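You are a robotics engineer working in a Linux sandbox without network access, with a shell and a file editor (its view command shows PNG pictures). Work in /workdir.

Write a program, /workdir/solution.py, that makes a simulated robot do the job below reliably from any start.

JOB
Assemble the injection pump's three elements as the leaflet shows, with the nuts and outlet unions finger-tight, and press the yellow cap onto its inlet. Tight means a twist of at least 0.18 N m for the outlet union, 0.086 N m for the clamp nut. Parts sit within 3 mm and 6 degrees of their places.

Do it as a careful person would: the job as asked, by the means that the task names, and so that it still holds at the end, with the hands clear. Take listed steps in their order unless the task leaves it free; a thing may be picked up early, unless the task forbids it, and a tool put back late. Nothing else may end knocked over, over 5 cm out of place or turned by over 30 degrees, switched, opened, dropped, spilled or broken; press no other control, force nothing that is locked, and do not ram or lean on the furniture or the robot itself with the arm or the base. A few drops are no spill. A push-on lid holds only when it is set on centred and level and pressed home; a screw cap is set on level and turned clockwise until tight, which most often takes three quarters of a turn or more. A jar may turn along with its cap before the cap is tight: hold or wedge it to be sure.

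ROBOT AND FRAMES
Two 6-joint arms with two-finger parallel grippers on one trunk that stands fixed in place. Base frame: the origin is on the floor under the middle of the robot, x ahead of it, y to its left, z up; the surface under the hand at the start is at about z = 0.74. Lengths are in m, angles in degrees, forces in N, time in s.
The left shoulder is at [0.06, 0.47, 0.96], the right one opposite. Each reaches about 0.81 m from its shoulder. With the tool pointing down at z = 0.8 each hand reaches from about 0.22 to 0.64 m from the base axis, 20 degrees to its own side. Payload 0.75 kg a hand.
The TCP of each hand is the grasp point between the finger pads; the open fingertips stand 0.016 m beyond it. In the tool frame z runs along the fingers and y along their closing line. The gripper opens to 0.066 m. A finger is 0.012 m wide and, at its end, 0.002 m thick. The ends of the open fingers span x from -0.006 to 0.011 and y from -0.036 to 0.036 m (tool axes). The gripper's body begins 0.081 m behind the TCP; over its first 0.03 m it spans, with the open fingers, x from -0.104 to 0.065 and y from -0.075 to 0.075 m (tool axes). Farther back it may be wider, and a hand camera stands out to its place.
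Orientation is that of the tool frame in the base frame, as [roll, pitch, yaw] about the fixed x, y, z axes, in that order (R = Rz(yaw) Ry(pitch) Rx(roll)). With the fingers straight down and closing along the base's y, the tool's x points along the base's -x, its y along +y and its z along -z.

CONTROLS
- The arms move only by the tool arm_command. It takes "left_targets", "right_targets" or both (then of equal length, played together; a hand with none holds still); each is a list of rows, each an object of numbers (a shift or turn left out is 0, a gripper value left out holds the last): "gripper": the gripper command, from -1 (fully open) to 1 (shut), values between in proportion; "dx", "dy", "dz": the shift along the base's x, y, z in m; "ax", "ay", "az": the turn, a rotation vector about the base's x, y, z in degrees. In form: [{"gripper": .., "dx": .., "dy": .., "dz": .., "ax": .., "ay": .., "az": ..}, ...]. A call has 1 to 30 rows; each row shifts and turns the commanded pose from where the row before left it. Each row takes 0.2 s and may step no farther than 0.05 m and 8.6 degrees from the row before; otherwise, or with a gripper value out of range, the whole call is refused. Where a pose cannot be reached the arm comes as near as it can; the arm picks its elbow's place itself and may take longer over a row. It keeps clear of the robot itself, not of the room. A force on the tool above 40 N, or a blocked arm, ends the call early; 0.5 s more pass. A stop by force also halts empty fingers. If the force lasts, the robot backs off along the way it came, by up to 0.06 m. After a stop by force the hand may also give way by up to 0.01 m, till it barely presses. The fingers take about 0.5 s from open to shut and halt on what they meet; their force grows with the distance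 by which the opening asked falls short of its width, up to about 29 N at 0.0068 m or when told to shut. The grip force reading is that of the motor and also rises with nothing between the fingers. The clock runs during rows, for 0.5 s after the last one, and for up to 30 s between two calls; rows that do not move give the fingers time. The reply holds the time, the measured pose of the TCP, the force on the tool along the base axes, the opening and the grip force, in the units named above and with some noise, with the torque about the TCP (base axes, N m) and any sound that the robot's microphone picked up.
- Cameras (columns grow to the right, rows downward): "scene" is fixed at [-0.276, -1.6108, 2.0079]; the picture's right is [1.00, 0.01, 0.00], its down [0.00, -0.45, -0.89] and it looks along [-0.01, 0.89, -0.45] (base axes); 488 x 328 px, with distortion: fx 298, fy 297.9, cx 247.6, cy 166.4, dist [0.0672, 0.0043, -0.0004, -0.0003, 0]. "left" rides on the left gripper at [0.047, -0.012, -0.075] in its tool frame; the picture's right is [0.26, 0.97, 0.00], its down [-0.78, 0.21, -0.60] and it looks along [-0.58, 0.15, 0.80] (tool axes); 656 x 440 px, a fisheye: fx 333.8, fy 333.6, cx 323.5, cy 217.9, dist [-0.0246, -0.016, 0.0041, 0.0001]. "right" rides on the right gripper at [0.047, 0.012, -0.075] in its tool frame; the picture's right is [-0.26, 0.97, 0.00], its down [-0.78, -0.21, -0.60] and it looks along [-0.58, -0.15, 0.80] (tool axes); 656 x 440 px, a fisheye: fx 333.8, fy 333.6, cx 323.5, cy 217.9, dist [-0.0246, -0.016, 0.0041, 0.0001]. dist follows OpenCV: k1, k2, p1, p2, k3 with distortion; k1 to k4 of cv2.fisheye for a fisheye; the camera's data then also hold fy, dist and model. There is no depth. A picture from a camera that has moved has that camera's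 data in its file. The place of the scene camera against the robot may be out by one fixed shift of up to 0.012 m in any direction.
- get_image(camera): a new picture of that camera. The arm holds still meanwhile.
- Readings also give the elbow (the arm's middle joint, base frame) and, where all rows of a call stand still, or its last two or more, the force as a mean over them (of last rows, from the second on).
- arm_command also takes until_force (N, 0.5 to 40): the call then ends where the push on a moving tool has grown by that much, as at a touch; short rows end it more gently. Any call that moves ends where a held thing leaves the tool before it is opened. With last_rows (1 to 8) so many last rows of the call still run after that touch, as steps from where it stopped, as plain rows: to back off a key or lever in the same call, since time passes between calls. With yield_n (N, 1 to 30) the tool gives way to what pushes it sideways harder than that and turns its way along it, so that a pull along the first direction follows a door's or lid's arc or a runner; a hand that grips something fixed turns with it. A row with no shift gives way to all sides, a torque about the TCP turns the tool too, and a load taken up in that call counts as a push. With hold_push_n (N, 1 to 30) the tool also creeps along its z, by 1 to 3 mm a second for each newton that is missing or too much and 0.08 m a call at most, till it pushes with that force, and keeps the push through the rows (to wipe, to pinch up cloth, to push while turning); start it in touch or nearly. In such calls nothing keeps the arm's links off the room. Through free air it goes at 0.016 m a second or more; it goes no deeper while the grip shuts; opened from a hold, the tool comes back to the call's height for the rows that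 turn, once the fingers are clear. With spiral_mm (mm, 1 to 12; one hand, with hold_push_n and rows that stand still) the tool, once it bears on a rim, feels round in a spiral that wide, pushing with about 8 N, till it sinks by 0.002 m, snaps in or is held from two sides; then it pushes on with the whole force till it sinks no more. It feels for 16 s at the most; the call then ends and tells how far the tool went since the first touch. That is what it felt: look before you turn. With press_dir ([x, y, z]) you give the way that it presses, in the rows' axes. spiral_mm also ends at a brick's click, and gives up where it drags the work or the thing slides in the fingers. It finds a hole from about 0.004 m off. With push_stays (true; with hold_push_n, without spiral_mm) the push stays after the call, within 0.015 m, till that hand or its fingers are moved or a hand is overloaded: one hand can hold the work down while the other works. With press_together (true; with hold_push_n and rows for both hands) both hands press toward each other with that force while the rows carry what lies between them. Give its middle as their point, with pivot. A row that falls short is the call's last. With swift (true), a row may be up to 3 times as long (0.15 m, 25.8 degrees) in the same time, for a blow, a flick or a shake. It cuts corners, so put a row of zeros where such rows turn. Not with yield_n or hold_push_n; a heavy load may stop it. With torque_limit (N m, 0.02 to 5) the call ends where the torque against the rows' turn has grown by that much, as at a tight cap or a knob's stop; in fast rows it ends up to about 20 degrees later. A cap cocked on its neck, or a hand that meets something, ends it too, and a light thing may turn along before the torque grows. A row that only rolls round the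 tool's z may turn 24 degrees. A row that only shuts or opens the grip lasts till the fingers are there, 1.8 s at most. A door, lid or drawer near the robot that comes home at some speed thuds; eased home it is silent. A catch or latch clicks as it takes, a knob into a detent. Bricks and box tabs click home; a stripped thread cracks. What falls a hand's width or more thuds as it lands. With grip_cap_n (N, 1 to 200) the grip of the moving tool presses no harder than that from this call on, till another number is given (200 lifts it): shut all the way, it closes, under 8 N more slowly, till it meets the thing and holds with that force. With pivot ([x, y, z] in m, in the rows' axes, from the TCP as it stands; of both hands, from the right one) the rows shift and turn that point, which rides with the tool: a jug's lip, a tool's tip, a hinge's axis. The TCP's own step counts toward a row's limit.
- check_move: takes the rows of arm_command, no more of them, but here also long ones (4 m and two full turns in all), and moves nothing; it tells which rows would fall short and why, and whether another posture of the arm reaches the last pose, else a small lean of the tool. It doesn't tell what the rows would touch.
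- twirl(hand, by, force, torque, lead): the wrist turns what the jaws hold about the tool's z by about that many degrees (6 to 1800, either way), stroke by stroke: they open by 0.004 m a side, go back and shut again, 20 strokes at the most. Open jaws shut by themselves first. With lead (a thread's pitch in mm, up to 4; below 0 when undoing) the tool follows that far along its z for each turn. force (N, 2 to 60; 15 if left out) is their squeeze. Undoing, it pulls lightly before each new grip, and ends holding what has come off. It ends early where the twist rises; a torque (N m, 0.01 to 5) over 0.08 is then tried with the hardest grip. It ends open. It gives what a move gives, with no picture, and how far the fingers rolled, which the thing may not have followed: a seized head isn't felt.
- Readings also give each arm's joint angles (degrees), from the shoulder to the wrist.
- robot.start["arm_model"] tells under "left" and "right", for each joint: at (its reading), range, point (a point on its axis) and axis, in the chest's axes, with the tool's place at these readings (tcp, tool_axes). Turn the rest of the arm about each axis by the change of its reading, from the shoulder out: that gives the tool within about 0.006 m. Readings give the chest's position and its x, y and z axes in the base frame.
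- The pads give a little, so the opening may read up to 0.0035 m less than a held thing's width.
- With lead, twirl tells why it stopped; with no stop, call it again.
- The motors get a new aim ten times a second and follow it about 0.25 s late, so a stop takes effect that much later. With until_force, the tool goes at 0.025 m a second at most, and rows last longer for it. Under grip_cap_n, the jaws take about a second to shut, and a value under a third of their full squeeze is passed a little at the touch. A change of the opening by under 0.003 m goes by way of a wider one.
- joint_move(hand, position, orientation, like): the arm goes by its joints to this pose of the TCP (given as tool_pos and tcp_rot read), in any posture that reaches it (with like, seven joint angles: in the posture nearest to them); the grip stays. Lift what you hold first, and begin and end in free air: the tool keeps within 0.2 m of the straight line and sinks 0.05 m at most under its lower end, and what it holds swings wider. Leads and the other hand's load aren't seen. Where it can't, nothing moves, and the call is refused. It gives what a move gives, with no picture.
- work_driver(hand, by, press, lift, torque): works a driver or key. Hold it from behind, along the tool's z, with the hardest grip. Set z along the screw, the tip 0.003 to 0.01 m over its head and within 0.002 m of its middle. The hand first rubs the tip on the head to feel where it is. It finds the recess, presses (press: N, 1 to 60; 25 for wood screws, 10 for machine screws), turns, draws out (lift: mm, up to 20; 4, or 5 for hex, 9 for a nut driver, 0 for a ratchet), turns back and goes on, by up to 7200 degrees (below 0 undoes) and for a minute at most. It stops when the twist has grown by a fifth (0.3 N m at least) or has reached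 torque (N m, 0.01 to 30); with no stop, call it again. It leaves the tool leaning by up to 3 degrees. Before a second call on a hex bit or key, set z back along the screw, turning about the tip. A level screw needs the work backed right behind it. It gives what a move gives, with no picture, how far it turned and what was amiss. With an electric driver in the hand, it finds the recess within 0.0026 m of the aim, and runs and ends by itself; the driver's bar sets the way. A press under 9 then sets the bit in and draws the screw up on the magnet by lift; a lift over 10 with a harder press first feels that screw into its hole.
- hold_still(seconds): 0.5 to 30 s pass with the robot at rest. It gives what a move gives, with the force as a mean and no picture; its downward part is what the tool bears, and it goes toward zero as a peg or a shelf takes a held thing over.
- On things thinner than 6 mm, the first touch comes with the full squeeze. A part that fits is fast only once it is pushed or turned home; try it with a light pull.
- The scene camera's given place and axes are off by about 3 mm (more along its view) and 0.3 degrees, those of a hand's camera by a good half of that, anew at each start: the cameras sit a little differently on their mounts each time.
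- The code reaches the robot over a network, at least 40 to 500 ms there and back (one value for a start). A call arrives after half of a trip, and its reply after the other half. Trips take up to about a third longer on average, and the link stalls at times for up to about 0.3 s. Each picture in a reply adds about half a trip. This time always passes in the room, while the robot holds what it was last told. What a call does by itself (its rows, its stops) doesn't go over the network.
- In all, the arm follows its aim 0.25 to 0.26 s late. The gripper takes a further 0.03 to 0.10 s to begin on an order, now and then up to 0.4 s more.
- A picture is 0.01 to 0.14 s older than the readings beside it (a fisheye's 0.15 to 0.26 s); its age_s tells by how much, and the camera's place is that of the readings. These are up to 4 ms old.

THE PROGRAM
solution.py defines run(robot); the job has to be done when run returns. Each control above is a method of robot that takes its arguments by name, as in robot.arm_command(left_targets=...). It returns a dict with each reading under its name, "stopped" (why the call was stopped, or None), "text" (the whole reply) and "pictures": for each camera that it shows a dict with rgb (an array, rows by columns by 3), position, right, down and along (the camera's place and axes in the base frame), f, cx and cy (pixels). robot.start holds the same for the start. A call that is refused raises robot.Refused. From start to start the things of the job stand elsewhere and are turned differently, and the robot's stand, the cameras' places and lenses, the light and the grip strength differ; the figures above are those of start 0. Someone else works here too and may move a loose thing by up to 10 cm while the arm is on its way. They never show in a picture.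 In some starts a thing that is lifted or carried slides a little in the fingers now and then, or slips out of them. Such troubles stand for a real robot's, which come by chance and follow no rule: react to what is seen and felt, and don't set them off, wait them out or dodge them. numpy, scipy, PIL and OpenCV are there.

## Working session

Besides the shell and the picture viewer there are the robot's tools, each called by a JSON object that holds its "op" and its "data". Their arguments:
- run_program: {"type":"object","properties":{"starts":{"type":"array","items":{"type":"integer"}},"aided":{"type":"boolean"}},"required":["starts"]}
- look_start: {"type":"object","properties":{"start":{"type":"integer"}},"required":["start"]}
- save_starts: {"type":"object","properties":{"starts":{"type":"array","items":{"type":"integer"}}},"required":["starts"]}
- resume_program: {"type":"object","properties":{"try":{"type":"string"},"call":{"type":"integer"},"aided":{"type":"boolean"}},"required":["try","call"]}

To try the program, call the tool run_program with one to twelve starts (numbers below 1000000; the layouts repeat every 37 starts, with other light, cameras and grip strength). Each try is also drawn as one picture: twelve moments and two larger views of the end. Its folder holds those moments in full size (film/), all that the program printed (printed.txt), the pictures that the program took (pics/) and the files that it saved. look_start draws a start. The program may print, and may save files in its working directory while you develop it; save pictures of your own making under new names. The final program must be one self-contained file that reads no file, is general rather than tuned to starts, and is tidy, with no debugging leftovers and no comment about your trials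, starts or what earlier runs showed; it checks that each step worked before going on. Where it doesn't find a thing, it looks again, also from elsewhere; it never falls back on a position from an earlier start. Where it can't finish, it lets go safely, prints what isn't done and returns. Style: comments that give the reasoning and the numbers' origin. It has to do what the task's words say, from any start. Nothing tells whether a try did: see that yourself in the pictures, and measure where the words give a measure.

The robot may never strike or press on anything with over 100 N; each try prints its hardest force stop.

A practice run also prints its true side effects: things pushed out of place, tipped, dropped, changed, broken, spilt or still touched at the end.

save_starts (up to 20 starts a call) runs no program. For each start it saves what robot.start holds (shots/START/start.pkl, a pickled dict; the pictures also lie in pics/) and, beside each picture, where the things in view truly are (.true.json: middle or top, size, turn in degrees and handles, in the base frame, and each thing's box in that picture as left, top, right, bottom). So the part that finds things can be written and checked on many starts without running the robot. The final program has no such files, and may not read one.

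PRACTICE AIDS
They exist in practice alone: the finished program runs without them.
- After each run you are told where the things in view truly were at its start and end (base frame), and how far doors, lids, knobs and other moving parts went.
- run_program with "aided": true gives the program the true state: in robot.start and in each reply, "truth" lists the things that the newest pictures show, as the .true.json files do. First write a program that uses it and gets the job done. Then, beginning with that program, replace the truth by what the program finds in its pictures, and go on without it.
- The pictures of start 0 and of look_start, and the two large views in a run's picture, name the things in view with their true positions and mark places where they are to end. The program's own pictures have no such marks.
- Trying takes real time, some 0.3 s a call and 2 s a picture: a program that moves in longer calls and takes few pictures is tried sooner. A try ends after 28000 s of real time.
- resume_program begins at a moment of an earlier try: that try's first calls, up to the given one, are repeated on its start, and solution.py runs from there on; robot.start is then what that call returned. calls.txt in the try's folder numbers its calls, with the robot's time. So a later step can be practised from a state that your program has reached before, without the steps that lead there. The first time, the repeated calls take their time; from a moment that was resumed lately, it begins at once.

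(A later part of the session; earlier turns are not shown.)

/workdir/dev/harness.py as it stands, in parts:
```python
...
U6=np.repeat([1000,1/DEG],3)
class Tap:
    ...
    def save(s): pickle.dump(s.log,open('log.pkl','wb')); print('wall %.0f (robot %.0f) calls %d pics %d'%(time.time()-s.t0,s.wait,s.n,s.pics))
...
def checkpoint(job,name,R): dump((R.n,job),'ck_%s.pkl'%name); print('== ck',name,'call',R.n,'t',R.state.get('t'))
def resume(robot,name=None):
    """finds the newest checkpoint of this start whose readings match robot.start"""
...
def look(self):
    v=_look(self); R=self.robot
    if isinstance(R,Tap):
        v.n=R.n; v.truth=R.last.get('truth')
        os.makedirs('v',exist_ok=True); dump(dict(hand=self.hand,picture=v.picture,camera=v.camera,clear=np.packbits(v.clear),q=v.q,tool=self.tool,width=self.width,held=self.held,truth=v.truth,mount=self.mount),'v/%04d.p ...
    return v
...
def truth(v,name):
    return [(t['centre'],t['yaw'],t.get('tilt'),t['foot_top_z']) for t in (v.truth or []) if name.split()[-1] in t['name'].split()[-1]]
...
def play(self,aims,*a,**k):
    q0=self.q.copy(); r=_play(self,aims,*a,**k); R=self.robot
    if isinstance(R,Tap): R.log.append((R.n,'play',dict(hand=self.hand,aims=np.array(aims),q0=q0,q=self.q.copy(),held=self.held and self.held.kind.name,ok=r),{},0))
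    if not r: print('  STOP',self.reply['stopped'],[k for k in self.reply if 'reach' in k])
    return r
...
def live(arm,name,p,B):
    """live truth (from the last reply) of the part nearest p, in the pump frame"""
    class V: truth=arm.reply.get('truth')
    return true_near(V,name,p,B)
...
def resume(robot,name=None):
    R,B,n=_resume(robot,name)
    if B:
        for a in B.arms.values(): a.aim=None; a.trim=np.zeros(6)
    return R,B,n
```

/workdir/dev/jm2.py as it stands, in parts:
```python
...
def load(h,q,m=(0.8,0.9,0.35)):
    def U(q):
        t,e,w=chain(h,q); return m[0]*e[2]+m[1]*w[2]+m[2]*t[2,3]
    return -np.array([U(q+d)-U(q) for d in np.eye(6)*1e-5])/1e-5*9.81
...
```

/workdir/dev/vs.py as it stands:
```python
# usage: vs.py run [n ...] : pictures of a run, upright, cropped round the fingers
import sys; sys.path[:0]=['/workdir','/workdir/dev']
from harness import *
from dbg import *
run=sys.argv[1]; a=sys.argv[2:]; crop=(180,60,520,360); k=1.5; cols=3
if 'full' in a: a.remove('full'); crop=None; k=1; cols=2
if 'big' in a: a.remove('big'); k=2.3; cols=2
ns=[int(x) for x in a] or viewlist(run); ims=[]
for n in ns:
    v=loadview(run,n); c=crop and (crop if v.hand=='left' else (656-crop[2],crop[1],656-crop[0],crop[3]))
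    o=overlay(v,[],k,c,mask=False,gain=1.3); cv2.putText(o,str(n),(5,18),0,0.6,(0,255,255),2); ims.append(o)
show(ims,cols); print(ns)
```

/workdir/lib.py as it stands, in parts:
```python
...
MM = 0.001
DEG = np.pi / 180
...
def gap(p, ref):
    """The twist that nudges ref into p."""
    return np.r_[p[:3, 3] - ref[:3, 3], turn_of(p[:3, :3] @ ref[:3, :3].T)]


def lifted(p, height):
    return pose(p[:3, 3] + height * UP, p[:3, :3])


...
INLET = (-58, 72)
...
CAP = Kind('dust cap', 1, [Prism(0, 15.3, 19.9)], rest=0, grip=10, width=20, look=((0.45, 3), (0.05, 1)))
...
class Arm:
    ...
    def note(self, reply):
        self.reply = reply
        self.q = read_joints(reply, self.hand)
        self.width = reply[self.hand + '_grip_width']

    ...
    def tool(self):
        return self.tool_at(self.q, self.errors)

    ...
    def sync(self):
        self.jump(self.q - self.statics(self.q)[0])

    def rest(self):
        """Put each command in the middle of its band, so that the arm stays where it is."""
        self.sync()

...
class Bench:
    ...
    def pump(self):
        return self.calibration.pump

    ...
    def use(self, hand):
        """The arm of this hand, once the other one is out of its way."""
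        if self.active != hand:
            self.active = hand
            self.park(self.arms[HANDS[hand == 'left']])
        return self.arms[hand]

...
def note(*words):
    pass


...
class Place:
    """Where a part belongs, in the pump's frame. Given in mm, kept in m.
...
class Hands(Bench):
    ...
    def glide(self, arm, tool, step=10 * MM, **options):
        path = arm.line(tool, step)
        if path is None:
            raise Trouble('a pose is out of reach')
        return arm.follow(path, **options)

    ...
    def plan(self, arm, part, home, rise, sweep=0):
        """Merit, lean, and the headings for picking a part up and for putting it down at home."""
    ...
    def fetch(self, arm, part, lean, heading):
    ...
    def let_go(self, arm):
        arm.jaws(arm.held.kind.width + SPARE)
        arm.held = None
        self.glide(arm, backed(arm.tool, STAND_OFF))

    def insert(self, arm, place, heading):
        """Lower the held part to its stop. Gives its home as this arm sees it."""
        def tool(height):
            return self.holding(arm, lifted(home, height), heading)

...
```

```bash
cd /workdir; head -22 runs/034_start0/printed.txt | cut -c1-150; python3 - <<'EOF'
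import pickle
for r in ('034','033','031','030'):
    L=pickle.load(open(f'runs/{r}_start0/log.pkl','rb'))
    import collections
    S=collections.defaultdict(lambda:[0,0,0]); t=None
    for n,name,k,rep,dt in L:
        if name=='play': continue
        key=name+('_swift' if k.get('swift') else '')
        tt=rep.get('t'); S[key][0]+=1; S[key][1]+=dt
        if t is not None and tt: S[key][2]+=tt-t
        t=tt or t
    print(r,{k:(v[0],round(v[1]/v[0],1),round(v[2]/v[0],1)) for k,v in S.items()})
EOF
```

```text
resumed from 033_start0/ck_unionturn.pkl 0.1
0 4.25 True [ 0.1 0.  3.7 11.7] 25.60 [29. 9. 11.] ([0.0, -50.0, 50.0], -108.0, 0, 21) []
1 4.00 True [-1.7 -0.2 3.1 11.4] 25.60 [41. 10. 8.] ([0.0, -50.0, 50.0], -170.0, 0, 21) []
2 3.75 True [-1.2 -0.1 2.6 11.5] 25.60 [34. 13. 16.] ([0.0, -50.0, 50.0], 131.0, 0, 21) []
3 3.50 True [-1.  0.  2.4 11.4] 25.60 [41. -3. 10.] ([0.0, -50.0, 49.0], 71.0, 0, 20) []
4 3.25 True [-1.5 0.  3.5 11.6] 25.60 [28. 16. 9.] ([0.0, -50.0, 49.0], 12.0, 0, 20) []
5 3.00 True [ 0.1 0.2 1.7 11.7] 25.40 [25. 11. 13.] ([0.0, -50.0, 49.0], -49.0, 0, 20) []
6 2.75 True [-1.1 0.  1.2 11.9] 25.60 [34. -1. 12.] ([0.0, -50.0, 49.0], -108.0, 0, 20) []
7 2.50 True [-0.4 0.1 2.8 11.8] 25.30 [35. 7. 16.] ([0.0, -50.0, 48.0], -169.0, 0, 19) []
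8 2.25 True [-0.6 0.  0.5 11.8] 25.50 [27. 12. 16.] ([0.0, -50.0, 48.0], 132.0, 0, 19) []
9 2.00 True [-0.1 0.  0.6 11.9] 25.30 [23. 13. 16.] ([0.0, -50.0, 48.0], 71.0, 0, 19) []
10 1.75 True [-0.8 0.  0.6 11.6] 25.50 [45. 13. 11.] ([0.0, -50.0, 48.0], 11.0, 0, 19) []
11 1.50 True [-1.7 0.1 -0.6 11.5] 25.50 [40. 18. 10.] ([0.0, -50.0, 47.0], -49.0, 0, 18) []
== ck unionnear call 725 t 1654.1
12 1.25 True [-1.  0.  0.1 11.9] 25.50 [32. 13. 13.] ([0.0, -50.0, 47.0], -108.0, 0, 18) []
13 1.00 True [ 0.2 0.  0.2 11.5] 25.40 [32. 15. 14.] ([0.0, -50.0, 47.0], -169.0, 0, 18) []
14 0.75 True [ 0.  0.2 1.2 11.7] 25.40 [35. -2. 9.] ([0.0, -50.0, 47.0], 131.0, 0, 18) []
15 0.50 True [-0.5 0.1 -0.8 11.5] 25.40 [29. 15. 15.] ([0.0, -50.0, 46.0], 71.0, 0, 17) []
16 0.25 True [ 0.6 0. -1. 11.7] 25.40 [32. 9. 11.] ([0.0, -50.0, 46.0], 11.0, 0, 17) []
17 0.0000 True [-1. -0.2 -0.4 13.9] 27.00 [18. -1. 70.] ([0.0, -50.0, 46.0], -39.0, 0, 17) []
18 0.0000 True [ 0.6 0. -0.2 13.8] 26.90 [19. -2. 69.] ([0.0, -50.0, 46.0], -40.0, 0, 17) []
19 0.0000 True [-0.3 -0.1 -0.3 14.1] 26.80 [19. -3. 79.] ([0.0, -50.0, 46.0], -40.0, 0, 17) []
034 {'joint_move': (32, 4.9, 1.1), 'get_image': (2, 3.3, 0.0), 'arm_command_swift': (30, 15.2, 4.3), 'arm_command': (2, 3.9, 2.2)}
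033 {'joint_move': (12, 3.5, 1.0), 'arm_command': (10, 5.7, 3.6), 'get_image': (4, 2.9, 0.0), 'arm_command_swift': (6, 12.5, 4.2)}
031 {'joint_move': (38, 1.3, 1.2), 'arm_command': (121, 3.3, 2.9), 'get_image': (26, 2.5, 0.0)}
030 {'joint_move': (53, 1.7, 1.1), 'arm_command': (49, 3.3, 2.8), 'get_image': (9, 2.4, 0.0), 'arm_command_swift': (37, 5.8, 4.2)}
```

```bash
cd /workdir; cat > solution.py <<'EOF'
import sys; sys.path[:0]=['/workdir','/workdir/dev']
from harness import *
STD=None
def odd(r):
    return {k:v for k,v in r.items() if not k.startswith(('left','right','chest')) and k not in('t','text','pictures','truth') and v}
def run(robot):
    R,B,name=resume(robot); B.__class__=Hands
    if not hasattr(B,'built'): B.built=[]
    try:
      K=CAP; arm=B.use('left'); place=Place(K,*INLET,-16,14,8)
      part=[p for p in B.loose if p.kind is K][0]
      m,lean,pick,put=B.plan(arm,part,B.pump@place.pose,0.05); note('plan',m,lean/DEG,pick/DEG,put/DEG)
      B.fetch(arm,part,lean,pick); B.lp=(lean,put,place); checkpoint(B,'capheld',R)
      home=B.insert(arm,place,put); v=arm.look(); U=lambda: live(arm,'cap',home[:3,3],B); note(truth(v,'cap'),odd(arm.reply))
      def where(): return gap(arm.tool@arm.held.pose,home)*U6
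      for f in (3,6,10,15,22):
          arm.sync()
          arm.play([arm.aim]*8,hold_push_n=f,press_dir=[0,0,-1]); note(f,where(),U(),odd(arm.reply),np.array(arm.reply['left_wrist_force']),arm.width/MM); arm.aim=None
      print(arm.reply['text'][:1500])
      v=arm.look(); checkpoint(B,'cappressed',R)
      here=arm.tool
      for d in (3,6,10):
          B.glide(arm,lifted(here,d*MM)); note('pull',d,where(),U(),odd(arm.reply))
      arm.rest()
      B.let_go(arm)
      v=arm.look(); note(truth(v,'cap'))
    finally: R.save()
EOF
ls runs/010_start0
```

```text
calls.txt
ck_survey.pkl
film
film.png
log.pkl
pics
printed.txt
solution.py
v
```

{"op": "resume_program", "data": {"try": "010_start0", "call": 75, "aided": true}}

```text
start 0: the program ran to its end; ended at 221 s after 37 calls; force stops 0; side effects: none; picture: runs/035_start0/film.png
truly, at the start (base frame, m): flanged barrel middle [0.65, 0.363, 0.776], turned -90.0 degrees; valve seat middle [0.453, 0.29, 0.751], turned -72.0 degrees; delivery valve middle [0.495, 0.353, 0.759], turned -90.0 degrees; delivery spring middle [0.498, -0.182, 0.755], turned -103.0 degrees; flanged barrel middle [0.65, 0.305, 0.776], turned -90.0 degrees; valve seat middle [0.529, 0.255, 0.751], turned -97.0 degrees; delivery valve middle [0.495, 0.295, 0.759], turned -90.0 degrees; delivery spring middle [0.495, -0.239, 0.755], turned -89.0 degrees; flanged barrel middle [0.65, 0.247, 0.776], turned -90.0 degrees; valve seat middle [0.443, 0.117, 0.751], turned -79.0 degrees; delivery valve middle [0.495, 0.237, 0.759], turned -90.0 degrees; delivery spring middle [0.503, -0.289, 0.755], turned -84.0 degrees; clamp plate middle [0.65, -0.28, 0.759], turned -90.0 degrees; outlet union middle [0.676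, -0.125, 0.769], turned -80.0 degrees; outlet union middle [0.575, -0.222, 0.769], turned -90.0 degrees; outlet union middle [0.578, -0.331, 0.769], turned -101.0 degrees
truly, at the end (base frame, m): flanged barrel middle [0.65, 0.363, 0.776], turned -90.0 degrees; valve seat middle [0.453, 0.29, 0.751], turned -72.0 degrees; delivery spring middle [0.498, -0.182, 0.755], turned -103.0 degrees; flanged barrel middle [0.65, 0.305, 0.776], turned -90.0 degrees; valve seat middle [0.529, 0.255, 0.751], turned -97.0 degrees; delivery valve middle [0.495, 0.295, 0.759], turned -90.0 degrees; delivery spring middle [0.495, -0.239, 0.755], turned -89.0 degrees; flanged barrel middle [0.65, 0.247, 0.776], turned -90.0 degrees; valve seat middle [0.443, 0.117, 0.751], turned -79.0 degrees; delivery valve middle [0.495, 0.237, 0.759], turned -90.0 degrees; delivery spring middle [0.503, -0.289, 0.755], turned -84.0 degrees; clamp plate middle [0.65, -0.28, 0.759], turned -90.0 degrees; outlet union middle [0.676, -0.125, 0.769], turned -80.0 degrees; outlet union middle [0.575, -0.222, 0.769], turned -90.0 degrees; outlet union middle [0.578, -0.331, 0.769], turned -101.0 degrees; clamp nut middle [0.431, -0.354, 0.746], turned -76.0 degrees
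resumed from 010_start0/ck_survey.pkl 0.9
plan 10.41 15.00 -0.31 -38.33
inspect [-0.1 -0.5 -0.8 0.  0.  0. ] 0.83 81
hone [ 0.4 -1.2 -0.8]
hone [ 0.1 0.1 -0.7]
closed 0.0193 [ 0.5 0.2 1. -0.4 0.2 0. ]
lifted True 0.0193 [-0.5 0.9 -0.2 0.2 -0.1 0.2]
== ck capheld call 84 t 177.7
in hand [ 0.8 -0.4 0.2 0.4 -0.2 0. ] 0.72 74
pump [-0.3 -0.1 -0.2 0. -0.1 0. ] 0.81 200
hone [-1.2 -0.6 -5.2]
hone [-0.2 -0.1 -1. ]
  at [ 0.3 -0.3  3.1  0.  0. -38.4]
[] {}
3 [ 1.1 -0.6  0.5 -0.1 -0.6 -38.7] None {'heard': 'snap'} [-2.2 1.7 7. ] 19.30
6 [ 1.3 -1.  0.4  0.  -1. -39. ] None {} [ 2.3 -0.2 9.4] 19.30
10 [ 1.7 -1.1  0.3 -0.1 -1.5 -39.3] None {} [-2.4 2.4 12.3] 19.20
15 [ 2.1 -1.5  0.1 -0.3 -2.3 -39.5] None {} [-5.4 5.9 17.5] 19.20
22 [ 4.5 -3.5 -2.4 -0.7 -4. -39.8] None {} [-8.3 6.7 20.2] 18.50
t: 208.7
left_tool_pos: [0.5117, 0.1048, 0.8674]
left_tcp_rot: [-176.0, 18.5, 143.8]
left_wrist_force: [-8.3, 6.7, 20.2]
left_mean force: [-5.75, 5.21, 15.94]
left_torque: [0.39, 0.34, -0.04]
left_grip_width: 0.0185
left_gripper_force: 28.6
left_joint angles: [37.7, 38.8, 0.0, 70.7, 4.4, 52.1, -1.3]
left_elbow: [0.2455, 0.3257, 1.1568]
right_tool_pos: [0.266, -0.4385, 1.0324]
right_tcp_rot: [-176.1, -1.7, 179.4]
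right_wrist_force: [0.4, 0.0, 0.5]
right_mean force: [0.69, 0.22, -0.3]
right_torque: [-0.01, 0.01, 0.02]
right_grip_width: 0.0658
right_gripper_force: 0.1
right_joint angles: [12.0, -26.8, 0.0, 121.2, -3.5, 88.2, 12.6]
right_elbow: [-0.021, -0.4871, 1.2553]
left joints allow a turn about the tool's z of: [170.0, -170.0]
chest position: [-0.0005, 0.0001, 0.9598]
chest axes: [[1.0, 0.0, 0.0006], [0.0, 1.0, -0.0002], [-0.0006, 0.0002, 1.0]]
== ck cappressed call 104 t 209.7
pull 3 [ 3.9 -3.6  1.1 -0.5 -3.8 -39.9] None {'heard': 'pop'}
pull 6 [ 3.8 -3.  2.7 -0.5 -3.9 -39.9] None {}
pull 10 [ 3.6 -3.7  7.1 -0.7 -3.9 -39.8] None {}
[]
wall 91 (robot 88) calls 112 pics 5
```

```bash
cd /workdir; python3 dev/vs.py 035
```

```text
[79, 88, 92, 104, 112]
```

View /workdir/pics/m1.png

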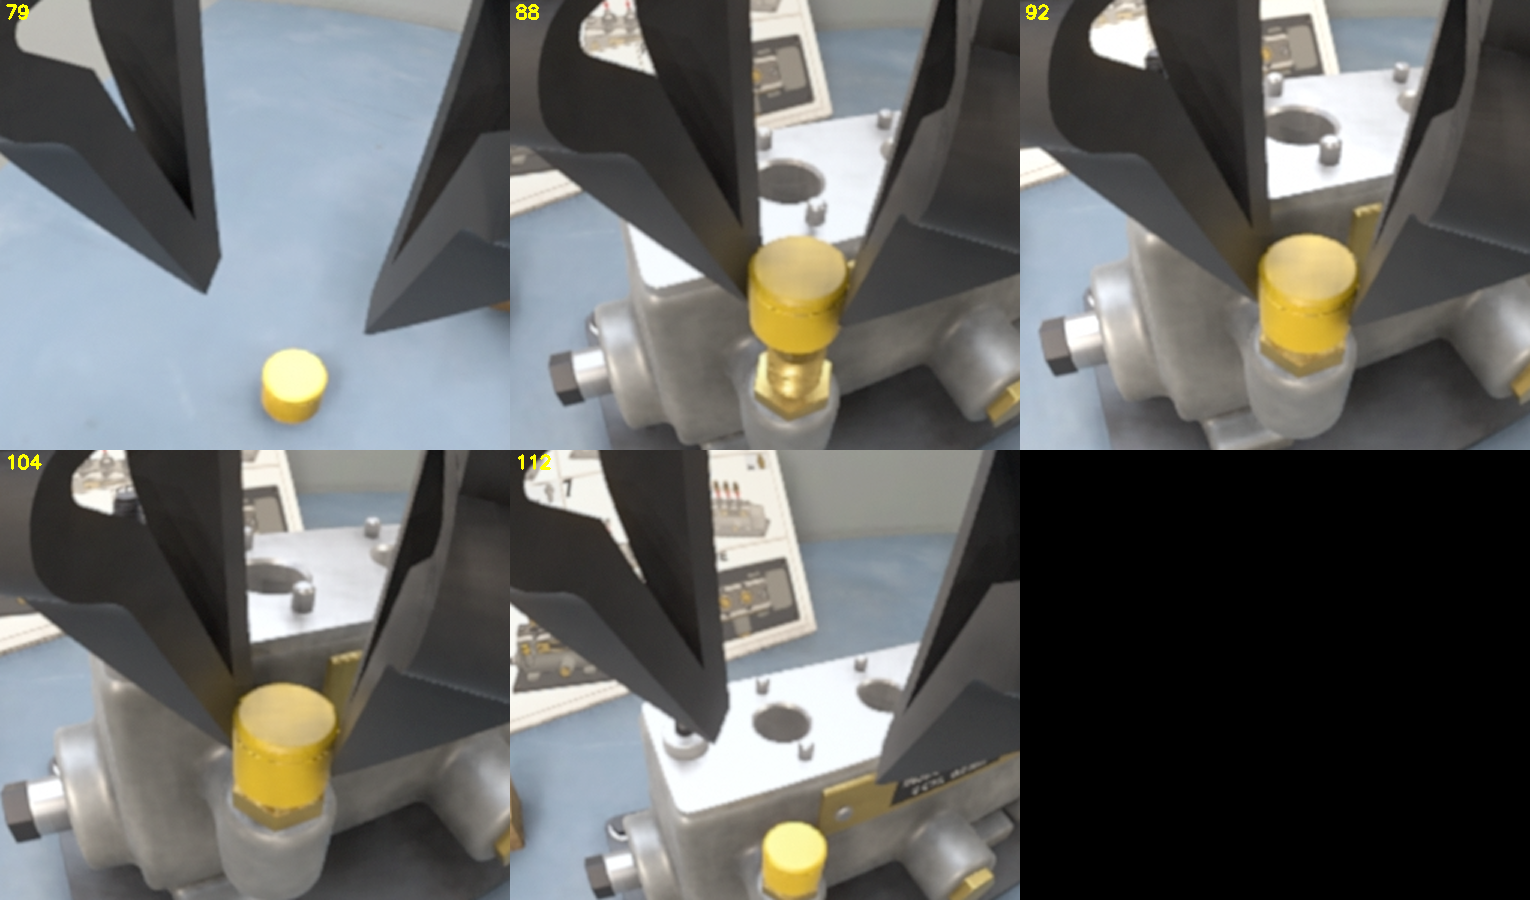

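```bash
cd /workdir; python3 - <<'EOF'
import pickle,glob,sys
sys.path[:0]=['/workdir','/workdir/dev']
for f in sorted(glob.glob('runs/*/log.pkl')):
    try: L=pickle.load(open(f,'rb'))
    except Exception as e: continue
    out=[]
    for e in L:
        try:
            n,name,k,rep,dt=e
            if 'heard' in rep or rep.get('stopped'): out.append((n,rep.get('heard'),rep.get('stopped')))
        except Exception: pass
    if out: print(f[5:15],out)
EOF
cat runs/025_start0/solution.py; cat runs/030_start0/solution.py; cat runs/031_start0/solution.py
```

```text
028_start0 [(289, None, 'stopped in row 27 (right hand): the held thing left the tool; the commanded pose is now the measured one')]
035_start0 [(94, 'snap', None), (105, 'pop', None)]
import sys; sys.path[:0]=['/workdir','/workdir/dev']
from harness import *
def run(robot):
    R,B,name=resume(robot); B.__class__=Hands
    try:
      for a in B.arms.values(): a.aim=None
      left=B.arms["left"]; arm=B.arms['right']; K=PLATE; home=pose((0,0,0.008))
      def watch():
        w=left.look(); e=arm.tool@arm.held.pose
        P=Fit([w],PUMP,B.pump,firm(1.5*MM,0.15*DEG),B.assembly(B.pump)[1:]+[(PLATE.shape,e)],reaches=(6,4,3,2))
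        g=Fit([w],PLATE.shape,e,firm(2*MM,1*DEG),B.assembly(P.pose)); rel=inverse(P.pose)@g.pose
        note('seen',gap(rel,home)*U6,g.match,'thought',gap(inverse(B.pump)@e,home)*U6,truth(w,'plate')); return rel
      arm.held.pose=inverse(arm.tool)@B.pump@watch()
      at=lambda h: lifted(B.pump@home,h)@inverse(arm.held.pose)
      where=lambda: gap(inverse(B.pump)@arm.tool@arm.held.pose,home)*U6
      B.glide(arm,at(0.028),3*MM); B.hone(arm,at(0.028),arm.held.pose[:3,3],0.7*MM,2*MM); watch()
      for h in (20,12,6):
        ok=B.glide(arm,at(h*MM),2*MM); note('down',h,ok,where())
      watch()
      arm.jaws(0.058); arm.held=None; B.built.append(Part(K,home))
      B.glide(arm,lifted(arm.tool,0.035)); v=left.look(); note(truth(v,'plate'))
      B.active=None; B.use('left'); B.use('right')
      checkpoint(B,'plate',R)
    finally: R.save()
import sys; sys.path[:0]=['/workdir','/workdir/dev']
from harness import *
def run(robot):
    R,B,name=resume(robot); B.__class__=Hands
    try:
      K=NUT; arm=B.use('right'); part=[p for p in B.loose if p.kind is K][0]; spot=pose((0.38,0.02,TABLE))
      m,lean,pick,put=B.plan(arm,part,spot,0.03); note('plan',m,lean/DEG,pick/DEG,put/DEG)
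      B.fetch(arm,part,lean,pick); part=B.set_down(arm,spot,put)
      arm=B.use('left'); place=Place(NUT,0,90,13,16,8.7,1.25)
      m,lean,pick,put=B.plan(arm,part,B.pump@place.pose,0.046,STROKE); note('plan',m,lean/DEG,pick/DEG,put/DEG)
      B.fetch(arm,part,lean,pick); home=B.insert(arm,place,put); h=place.stop
      arm.follow(B.swing(arm,K,lifted(home,h-3*MM),lean,put,put-STROKE,12)); arm.held=None
      def where():
          t=arm.tool; return np.r_[(apply(inverse(home),apply(t,PAD))-K.grip*UP)/MM,heading_of(t)/DEG]
      h=(where()[2])*MM; note(where())
      for k in range(50):
          h=max(h-place.pitch/6,0)
          if h>0.5*MM:
              ok=B.stroke(arm,K,lifted(home,h),lean,put)
              if k%4==0 or not ok or abs(arm.width-0.0132)>0.0004: note(k,h/MM,ok,where(),arm.width/MM,arm.reply['left_torque'][2])
          else:
              ok=B.stroke(arm,K,lifted(home,h),lean,put,1/3); w=[arm.width]; tq=[arm.reply['left_torque'][2]]
              for s in (1/3,2/3):
                  arm.follow(B.swing(arm,K,lifted(home,h),lean,put-s*STROKE,put-(s+1/3)*STROKE,4)); w.append(arm.width); tq.append(arm.reply['left_torque'][2])
              note(k,h/MM,ok,where(),np.array(w)/MM,np.array(tq)*100)
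              if np.ptp(w)>0.6*MM: break
      arm.rest(); arm.jaws(K.width+SPARE); B.glide(arm,backed(arm.tool,STAND_OFF)); B.verify(arm,place); B.built.append(Part(K,place.pose))
      checkpoint(B,'nut2',R)
      K=SEAT; place=Place(SEAT,0,-50,10,14,6)
      m,lean,pick,put,part=max(((*B.plan(arm,p,lifted(B.pump@place.pose,place.stop),0.04),p) for p in B.loose if p.kind is K),key=lambda o:o[0]); note('plan',m,lean/DEG,pick/DEG,put/DEG)
      B.fetch(arm,part,lean,pick); B.insert(arm,place,put); arm.look(); B.let_go(arm); B.built.append(Part(K,upright(B.verify(arm,place))))
      checkpoint(B,'seat1',R)
    finally: R.save()
import sys; sys.path[:0]=['/workdir','/workdir/dev']
from harness import *
def run(robot):
    R,B,name=resume(robot); B.__class__=Hands
    try:
      B.built[-1].pose=pose((0,-0.05,0.011))
      for hand,place in [('left',Place(SEAT,0,y,11,13,5)) for y in (0,50)]+[('left',Place(VALVE,0,y,18,15,3)) for y in ELEMENTS]+[('right',Place(SPRING,0,y,39,6,1)) for y in (50,0,-50)]:
        K=place.kind; arm=B.use(hand); note('----',K.name,place.pose[1,3])
        m,lean,pick,put,part=max(((*B.plan(arm,p,lifted(B.pump@place.pose,place.stop),place.entry+0.02),p) for p in B.loose if p.kind is K),key=lambda o:o[0]); note('plan',m,lean/DEG,pick/DEG,put/DEG)
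        if m<0:
            spot=pose((0.38,0.02,TABLE))
            m,lean,pick,put,part=max(((*B.plan(arm,p,spot,0.03),p) for p in B.loose if p.kind is K),key=lambda o:o[0]); note('plan',m,lean/DEG,pick/DEG,put/DEG)
            B.fetch(arm,part,lean,pick); part=B.set_down(arm,spot,put); arm=B.use('left')
            m,lean,pick,put=B.plan(arm,part,lifted(B.pump@place.pose,place.stop),place.entry+0.02); note('plan',m,lean/DEG,pick/DEG,put/DEG)
        B.fetch(arm,part,lean,pick); B.insert(arm,place,put); B.let_go(arm); B.verify(arm,place); B.built.append(Part(K,place.pose))
        checkpoint(B,K.name.split()[-1]+str(sum(p.kind is K for p in B.built)),R)
    finally: R.save()
```

```bash
cd /workdir; cat runs/024_start0/solution.py; cat runs/024_start0/printed.txt runs/025_start0/printed.txt | cut -c1-170; cat runs/022_start0/solution.py;  cat runs/022_start0/printed.txt | cut -c1-170
```

```text
import sys; sys.path[:0]=['/workdir','/workdir/dev']
from harness import *
def run(robot):
    R,B,name=resume(robot); B.__class__=Hands
    PLATE.mass=0.15
    try:
      for a in B.arms.values(): a.aim=None
      left=B.arms["left"]
      arm=B.use('right'); K=PLATE
      part=[p for p in B.loose if p.kind is PLATE][0]
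      home=pose((0,0,0.008))
      part.pose=part.pose@pose(axes=rot_z(np.pi*round((yaw_of(B.pump)-yaw_of(part.pose))/np.pi)))
      g=pose((0,-22*MM,-1*MM),rot_y(-12*DEG)@leaning(90*DEG,46*DEG))@pose(-PAD)
      B.travel(arm,lifted(part.pose@g,0.06),0.060)
      part.pose=upright(B.inspect(arm.look(),part).pose); tool=part.pose@g
      B.glide(arm,lifted(tool,1*MM),7*MM); B.hone(arm,tool,PAD,1.2*MM,1.2*MM); arm.rest(); arm.jaws(0)
      note('closed',arm.width,gap(arm.tool,tool)*U6)
      held=inverse(arm.tool)@part.pose; B.loose.remove(part); arm.held=Part(K,held)
      v=arm.look(); note(truth(v,'plate'))
      up=lifted(arm.tool,40*MM); ok=B.glide(arm,up,4*MM); note('lifted',ok,arm.width,gap(arm.tool,up)*U6)
      v=arm.look(); note(truth(v,'plate'))
      f=Fit([v],K.shape,arm.tool@held,firm(2*MM,4*DEG),reaches=(20,14,8,5,3,2,2)); note('in hand',gap(f.pose,arm.tool@held)*U6,f.match,f.count)
      B.travel(arm,lifted(B.pump@home@g,0.035))
      v=arm.look(); note(truth(v,'plate'))
      mid=B.pump[:3,3]+0.03*UP
      B.travel(left,facing(mid,bearing('left',mid)+15*DEG,35*DEG,0,0.24)); v=left.look(); note(truth(v,'plate'))
      checkpoint(B,'platehover',R)
    finally: R.save()
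resumed from 022_start0/ck_barrels.pkl 0.6
inspect [-1.1 -0.3 1.2 -0.1 0. -0.2] 0.68 638
hone [ 0.3 0. -0.4]
closed 0.0438 [-0.2 -0.4 0.1 -0.5 0.2 0.2]
[([0.649, -0.28, 0.759], -90.0, 0, [0.756, 0.762])]
lifted True 0.0436 [-2.4 0.3 -6.3 -0.4 0.4 0.4]
[([0.646, -0.282, 0.791], -89.0, 1, [0.786, 0.796])]
in hand [-1.5 0.5 1.4 0.3 0.  0. ] 0.67 780
[([0.565, 0.026, 0.906], -90.0, 1, [0.902, 0.91])]
[([0.565, 0.026, 0.905], -90.0, 1, [0.901, 0.909])]
== ck platehover call 168 t 335.8
wall 77 (robot 76) calls 168 pics 5
resumed from 024_start0/ck_platehover.pkl 1.9
seen [ 1.9 -5.3 33.1 -0.2 -0.9 -0.1] 0.60 thought [ 2.9 -3.5 34.3 -0.4 -0.8 0. ] [([0.566, 0.025, 0.907], -90.0, 1, [0.903, 0.911])]
hone [0.2 1.4 3.7]
hone [0.6 1.9 2.9]
hone [-1.  2.3 3.9]
hone [-0.6 1.9 3. ]
hone [-1.  1.7 2.6]
seen [ 0.8 -1.8 26.8 -0.3 -0.7 -0.4] 0.57 thought [ 1. -1.7 25.4 -0.1 -0.5 -0.2] [([0.566, 0.028, 0.9], -91.0, 1, [0.896, 0.904])]
down 20 True [ 0. -0.2 17.4 -0.3 -0.1 0.1]
down 12 True [ 0.7 -0.1 17. -0.1 -0.9 0.2]
down 6 True [ 0.5 -0.5 4.9 -0.5 -0.5 0.2]
seen [-0.1 -0.4 5.6 -0.3 -0.5 0.2] 0.57 thought [ 0.5 -0.5 4.9 -0.5 -0.5 0.2] [([0.565, 0.03, 0.878], -90.0, 1, [0.874, 0.883])]
[([0.565, 0.03, 0.873], -90.0, 0, [0.87, 0.876])]
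== ck plate call 189 t 370.9
wall 62 (robot 60) calls 189 pics 4
import sys; sys.path[:0]=['/workdir','/workdir/dev']
from harness import *
def run(robot):
    R,B,name=resume(robot); B.__class__=Hands
    try:
      arm=B.use('left'); K=BARREL; arm.aim=None
      for y in ELEMENTS:
        part=min((p for p in B.loose if p.kind is BARREL),key=lambda p:p.pose[1,3])
        home=pose((0,y*MM,-0.035),rot_z(np.pi*round((yaw_of(part.pose)-yaw_of(B.pump))/np.pi))); t=time.time()
        m,lean,pick,put=B.plan(arm,part,B.pump@home,0.05); note('plan',m,lean/DEG,pick/DEG,put/DEG,time.time()-t)
        B.fetch(arm,part,lean,pick)
        at=lambda P,h: lifted(P@home,h)@inverse(arm.held.pose)
        B.travel(arm,at(B.pump,0.075)); B.glide(arm,at(B.pump,0.043),7*MM)
        v=arm.look(); f=B.in_hand(arm,v); arm.held.pose=inverse(arm.tool)@f.pose; P=B.pump_in(arm,v)
        note('est centre',apply(inverse(P)@f.pose,0.03*UP)/MM,yaw_of(inverse(P)@f.pose)/DEG,'true',true_near(v,'barrel',f.pose[:3,3],B))
        foot=arm.held.pose[:3,3]; where=lambda: gap(inverse(P)@arm.tool@arm.held.pose,home)*U6
        B.hone(arm,at(P,0.040),foot,0.6*MM,2*MM)
        for h in (27,12,-2):
            ok=B.glide(arm,at(P,h*MM),2.5*MM); note('down',h,ok,where())
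        v=arm.look(); note('true',true_near(v,'barrel',(P@home)[:3,3],B),where())
        arm.jaws(K.width+SPARE); arm.held=None; B.built.append(Part(K,home))
        B.glide(arm,backed(arm.tool,STAND_OFF)); v=arm.look(); note('true',true_near(v,'barrel',(P@home)[:3,3],B))
      checkpoint(B,'barrels',R)
    finally: R.save()
resumed from 010_start0/ck_survey.pkl 0.9
plan 7.59 45.00 -57.94 -59.11 0.51
inspect [ 0.8 -0.2 0.1 0.  0. -1.3] 0.65 235
hone [ 0.7 -0.9 -1.1]
closed 0.0293 [-0.9 0.7 1.1 0.2 -0.1 -0.3]
lifted True 0.0293 [-0.2 1.3 -1.9 0.3 -0.2 0. ]
in hand [ 1.7 -2.2 0.6 -1.6 -1.3 -0.1] 0.64 332
pump [ 0.1 -0.1 0.4 -0.1 0.1 0. ] 0.84 374
est centre [ 0.4 -50.8 35.2] -0.25 true ([0.0, -50.0, 34.0], -90.0, 1, 4)
hone [-1.1 1.4 -0.2]
hone [ 1.1 -1.1 4.8]
hone [-0.2 -0.7 2.5]
hone [-0.2 -0.5 1.8]
down 27 True [-0.3 0.3 23.9 0.3 -0.1 -0.1]
down 12 True [-0.7 1.5 12.7 0.4 0. -0.3]
down -2 True [-0.3 0.3 0.6 0.1 0.  0.1]
true ([0.0, -50.0, -6.0], -90.0, 1, -36) [-0.1 0.9 0.  0.2 0.  0. ]
true ([0.0, -50.0, -6.0], -90.0, 0, -36)
plan 8.60 35.00 -47.11 -48.01 1.00
inspect [ 0.1 -0.4 0.2 0.  0. -1.1] 0.61 224
hone [ 1.8 -1.1 0.7]
hone [ 0.9 -0.5 -0.3]
closed 0.0292 [-0.9 0.7 0.5 0.4 0.  0.2]
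lifted True 0.0289 [-1.3 1.9 -2.5 0.3 0.3 0.2]
in hand [ 2.3 -2.6 0.7 -1.8 -1.5 -1.5] 0.58 290
pump [-0.1 -0.1 0.6 0.  0.  0. ] 0.77 656
est centre [ 0.3 -0.4 32.8] -1.75 true ([0.0, 0.0, 32.0], -91.0, 2, 1)
hone [-0.8 1.  2.2]
hone [ 1.5 -1.6 3.3]
hone [-0.1 0.3 1.9]
down 27 True [-0.1 -0.6 27.2 -0.1 -0.1 0. ]
down 12 True [-0.3 0.3 9.7 0.  0. -0.1]
down -2 True [ 0.4 -1.1 -0.2 -0.2 -0.1 -0.2]
true ([0.0, 0.0, -6.0], -91.0, 1, -36) [ 0.5 -0.3 -0.4 -0.1 -0.1 -0.1]
true ([0.0, 0.0, -6.0], -91.0, 0, -36)
plan 9.08 25.00 -43.12 -44.60 1.01
inspect [ 0.5 -0.2 0.  0.  0. -1.2] 0.61 222
hone [ 1.3 -0.6 0.1]
hone [ 1.2 -0.3 0. ]
hone [ 1.1 -0.1 -0.2]
closed 0.0286 [-1.4 0.4 0.4 0.1 0.4 0. ]
lifted True 0.0286 [-2.  0.1 -4.4 0.4 0.4 -0.2]
in hand [ 0.9 -0.7 0.4 -0.9 -0.8 0.1] 0.61 261
pump [-0.4 -0.1 0.1 0.  0. -0.1] 0.67 666
est centre [ 1.1 51.3 35.9] 0.22 true ([1.0, 52.0, 35.0], -90.0, 1, 5)
hone [-1.4 -0.9 -0.9]
hone [0.6 0.7 0.9]
hone [1.8 0. 2.9]
hone [0.9 0.1 1. ]
hone [-0.7 0.8 0.2]
down 27 True [-0.2 0.4 24.6 0.2 -0.1 0. ]
down 12 True [ 0.  0. 11.2 -0.1 -0.2 -0.3]
down -2 True [ 0.3 -0.1 0.2 -0.2 -0.1 0.2]
true ([0.0, 50.0, -5.0], -90.0, 1, -35) [0.2 0.1 1. 0. 0. 0.2]
true ([0.0, 50.0, -6.0], -90.0, 0, -36)
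== ck barrels call 148 t 294.8
wall 339 (robot 334) calls 148 pics 12
```

```bash
cd /workdir; ls shots shots/3 shots/3/pics; python3 - <<'EOF'
import pickle,json,glob
T=pickle.load(open('dev/truth0.pkl','rb')); print(type(T), len(T))
print(str(T)[:1500])
EOF
cat dev/sv.py; ls runs/009_start3 runs/010_start3
```

```text
shots:
0
1
10
11
12
13
14
15
16
17
18
19
2
3
4
5
6
7
8
9

shots/3:
pics
start.pkl

shots/3/pics:
000_left.json
000_left.png
000_left.true.json
000_right.json
000_right.png
000_right.true.json
000_scene.json
000_scene.png
000_scene.true.json
<class 'list'> 21
[{'name': 'flanged barrel', 'centre': [0.65, 0.363, 0.776], 'size': [0.032, 0.057, 0.06], 'yaw': -90.0, 'tilt': 0, 'foot_top_z': [0.746, 0.806]}, {'name': 'valve seat', 'centre': [0.453, 0.29, 0.751], 'size': [0.022, 0.022, 0.022], 'yaw': -72.0, 'tilt': 0, 'foot_top_z': [0.74, 0.762]}, {'name': 'delivery spring', 'centre': [0.498, -0.182, 0.755], 'size': [0.012, 0.012, 0.018], 'yaw': -103.0, 'tilt': 0, 'foot_top_z': [0.746, 0.764]}, {'name': 'flanged barrel', 'centre': [0.65, 0.305, 0.776], 'size': [0.032, 0.057, 0.06], 'yaw': -90.0, 'tilt': 0, 'foot_top_z': [0.746, 0.806]}, {'name': 'delivery spring', 'centre': [0.495, -0.239, 0.755], 'size': [0.012, 0.012, 0.018], 'yaw': -89.0, 'tilt': 0, 'foot_top_z': [0.746, 0.764]}, {'name': 'flanged barrel', 'centre': [0.65, 0.247, 0.776], 'size': [0.032, 0.057, 0.06], 'yaw': -90.0, 'tilt': 0, 'foot_top_z': [0.746, 0.806]}, {'name': 'delivery spring', 'centre': [0.503, -0.289, 0.755], 'size': [0.012, 0.012, 0.018], 'yaw': -84.0, 'tilt': 0, 'foot_top_z': [0.746, 0.764]}, {'name': 'clamp plate', 'centre': [0.65, -0.28, 0.759], 'size': [0.204, 0.044, 0.006], 'yaw': -90.0, 'tilt': 0, 'foot_top_z': [0.756, 0.762]}, {'name': 'outlet union', 'centre': [0.676, -0.125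, 0.769], 'size': [0.03, 0.026, 0.058], 'yaw': -80.0, 'tilt': 0, 'foot_top_z': [0.74, 0.798]}, {'name': 'outlet union', 'centre': [0.575, -0.222, 0.769], 'size': [0.03, 0.026, 0.058], 'yaw': -90.0, 'tilt': 0, 'foot_top_z': [0.74, 0.798]}, {'name': 'outlet union', 'centre': [0.578, -
from dbg import *
class Fake:
    def __init__(s,start): s.start=start
    def get_image(s,camera): return s.next
def load(n,run='009'):
    log=pickle.load(open(f'/workdir/runs/{run}_start{n}/log.pkl','rb')); R=Fake(log[0][2]); A={h:Arm(R,h) for h in HANDS}; V={h:[] for h in HANDS}; th={}
    for name,k,r in log[1:]:
        for t in r.get('truth') or []: th[t['name'],tuple(t['centre'])]=t
        if name=='get_image':
            h=k['camera']; A[h].note(k['state']); R.next=r; V[h].append(A[h].look())
    return A,V,list(th.values())
def loadv(n):
    L,P,th,E=pickle.load(open(f'/workdir/dev/sv{n}.pkl','rb')); V=[]
    for h,p,c,m in L:
        v=View(p,c); v.clear=m; v.hand=h; V.append(v)
    return V,P,th,E
runs/009_start3:
calls.txt
film
film.png
log.pkl
pics
printed.txt
solution.py

runs/010_start3:
calls.txt
ck_survey.pkl
film
film.png
log.pkl
pics
printed.txt
solution.py
v
```

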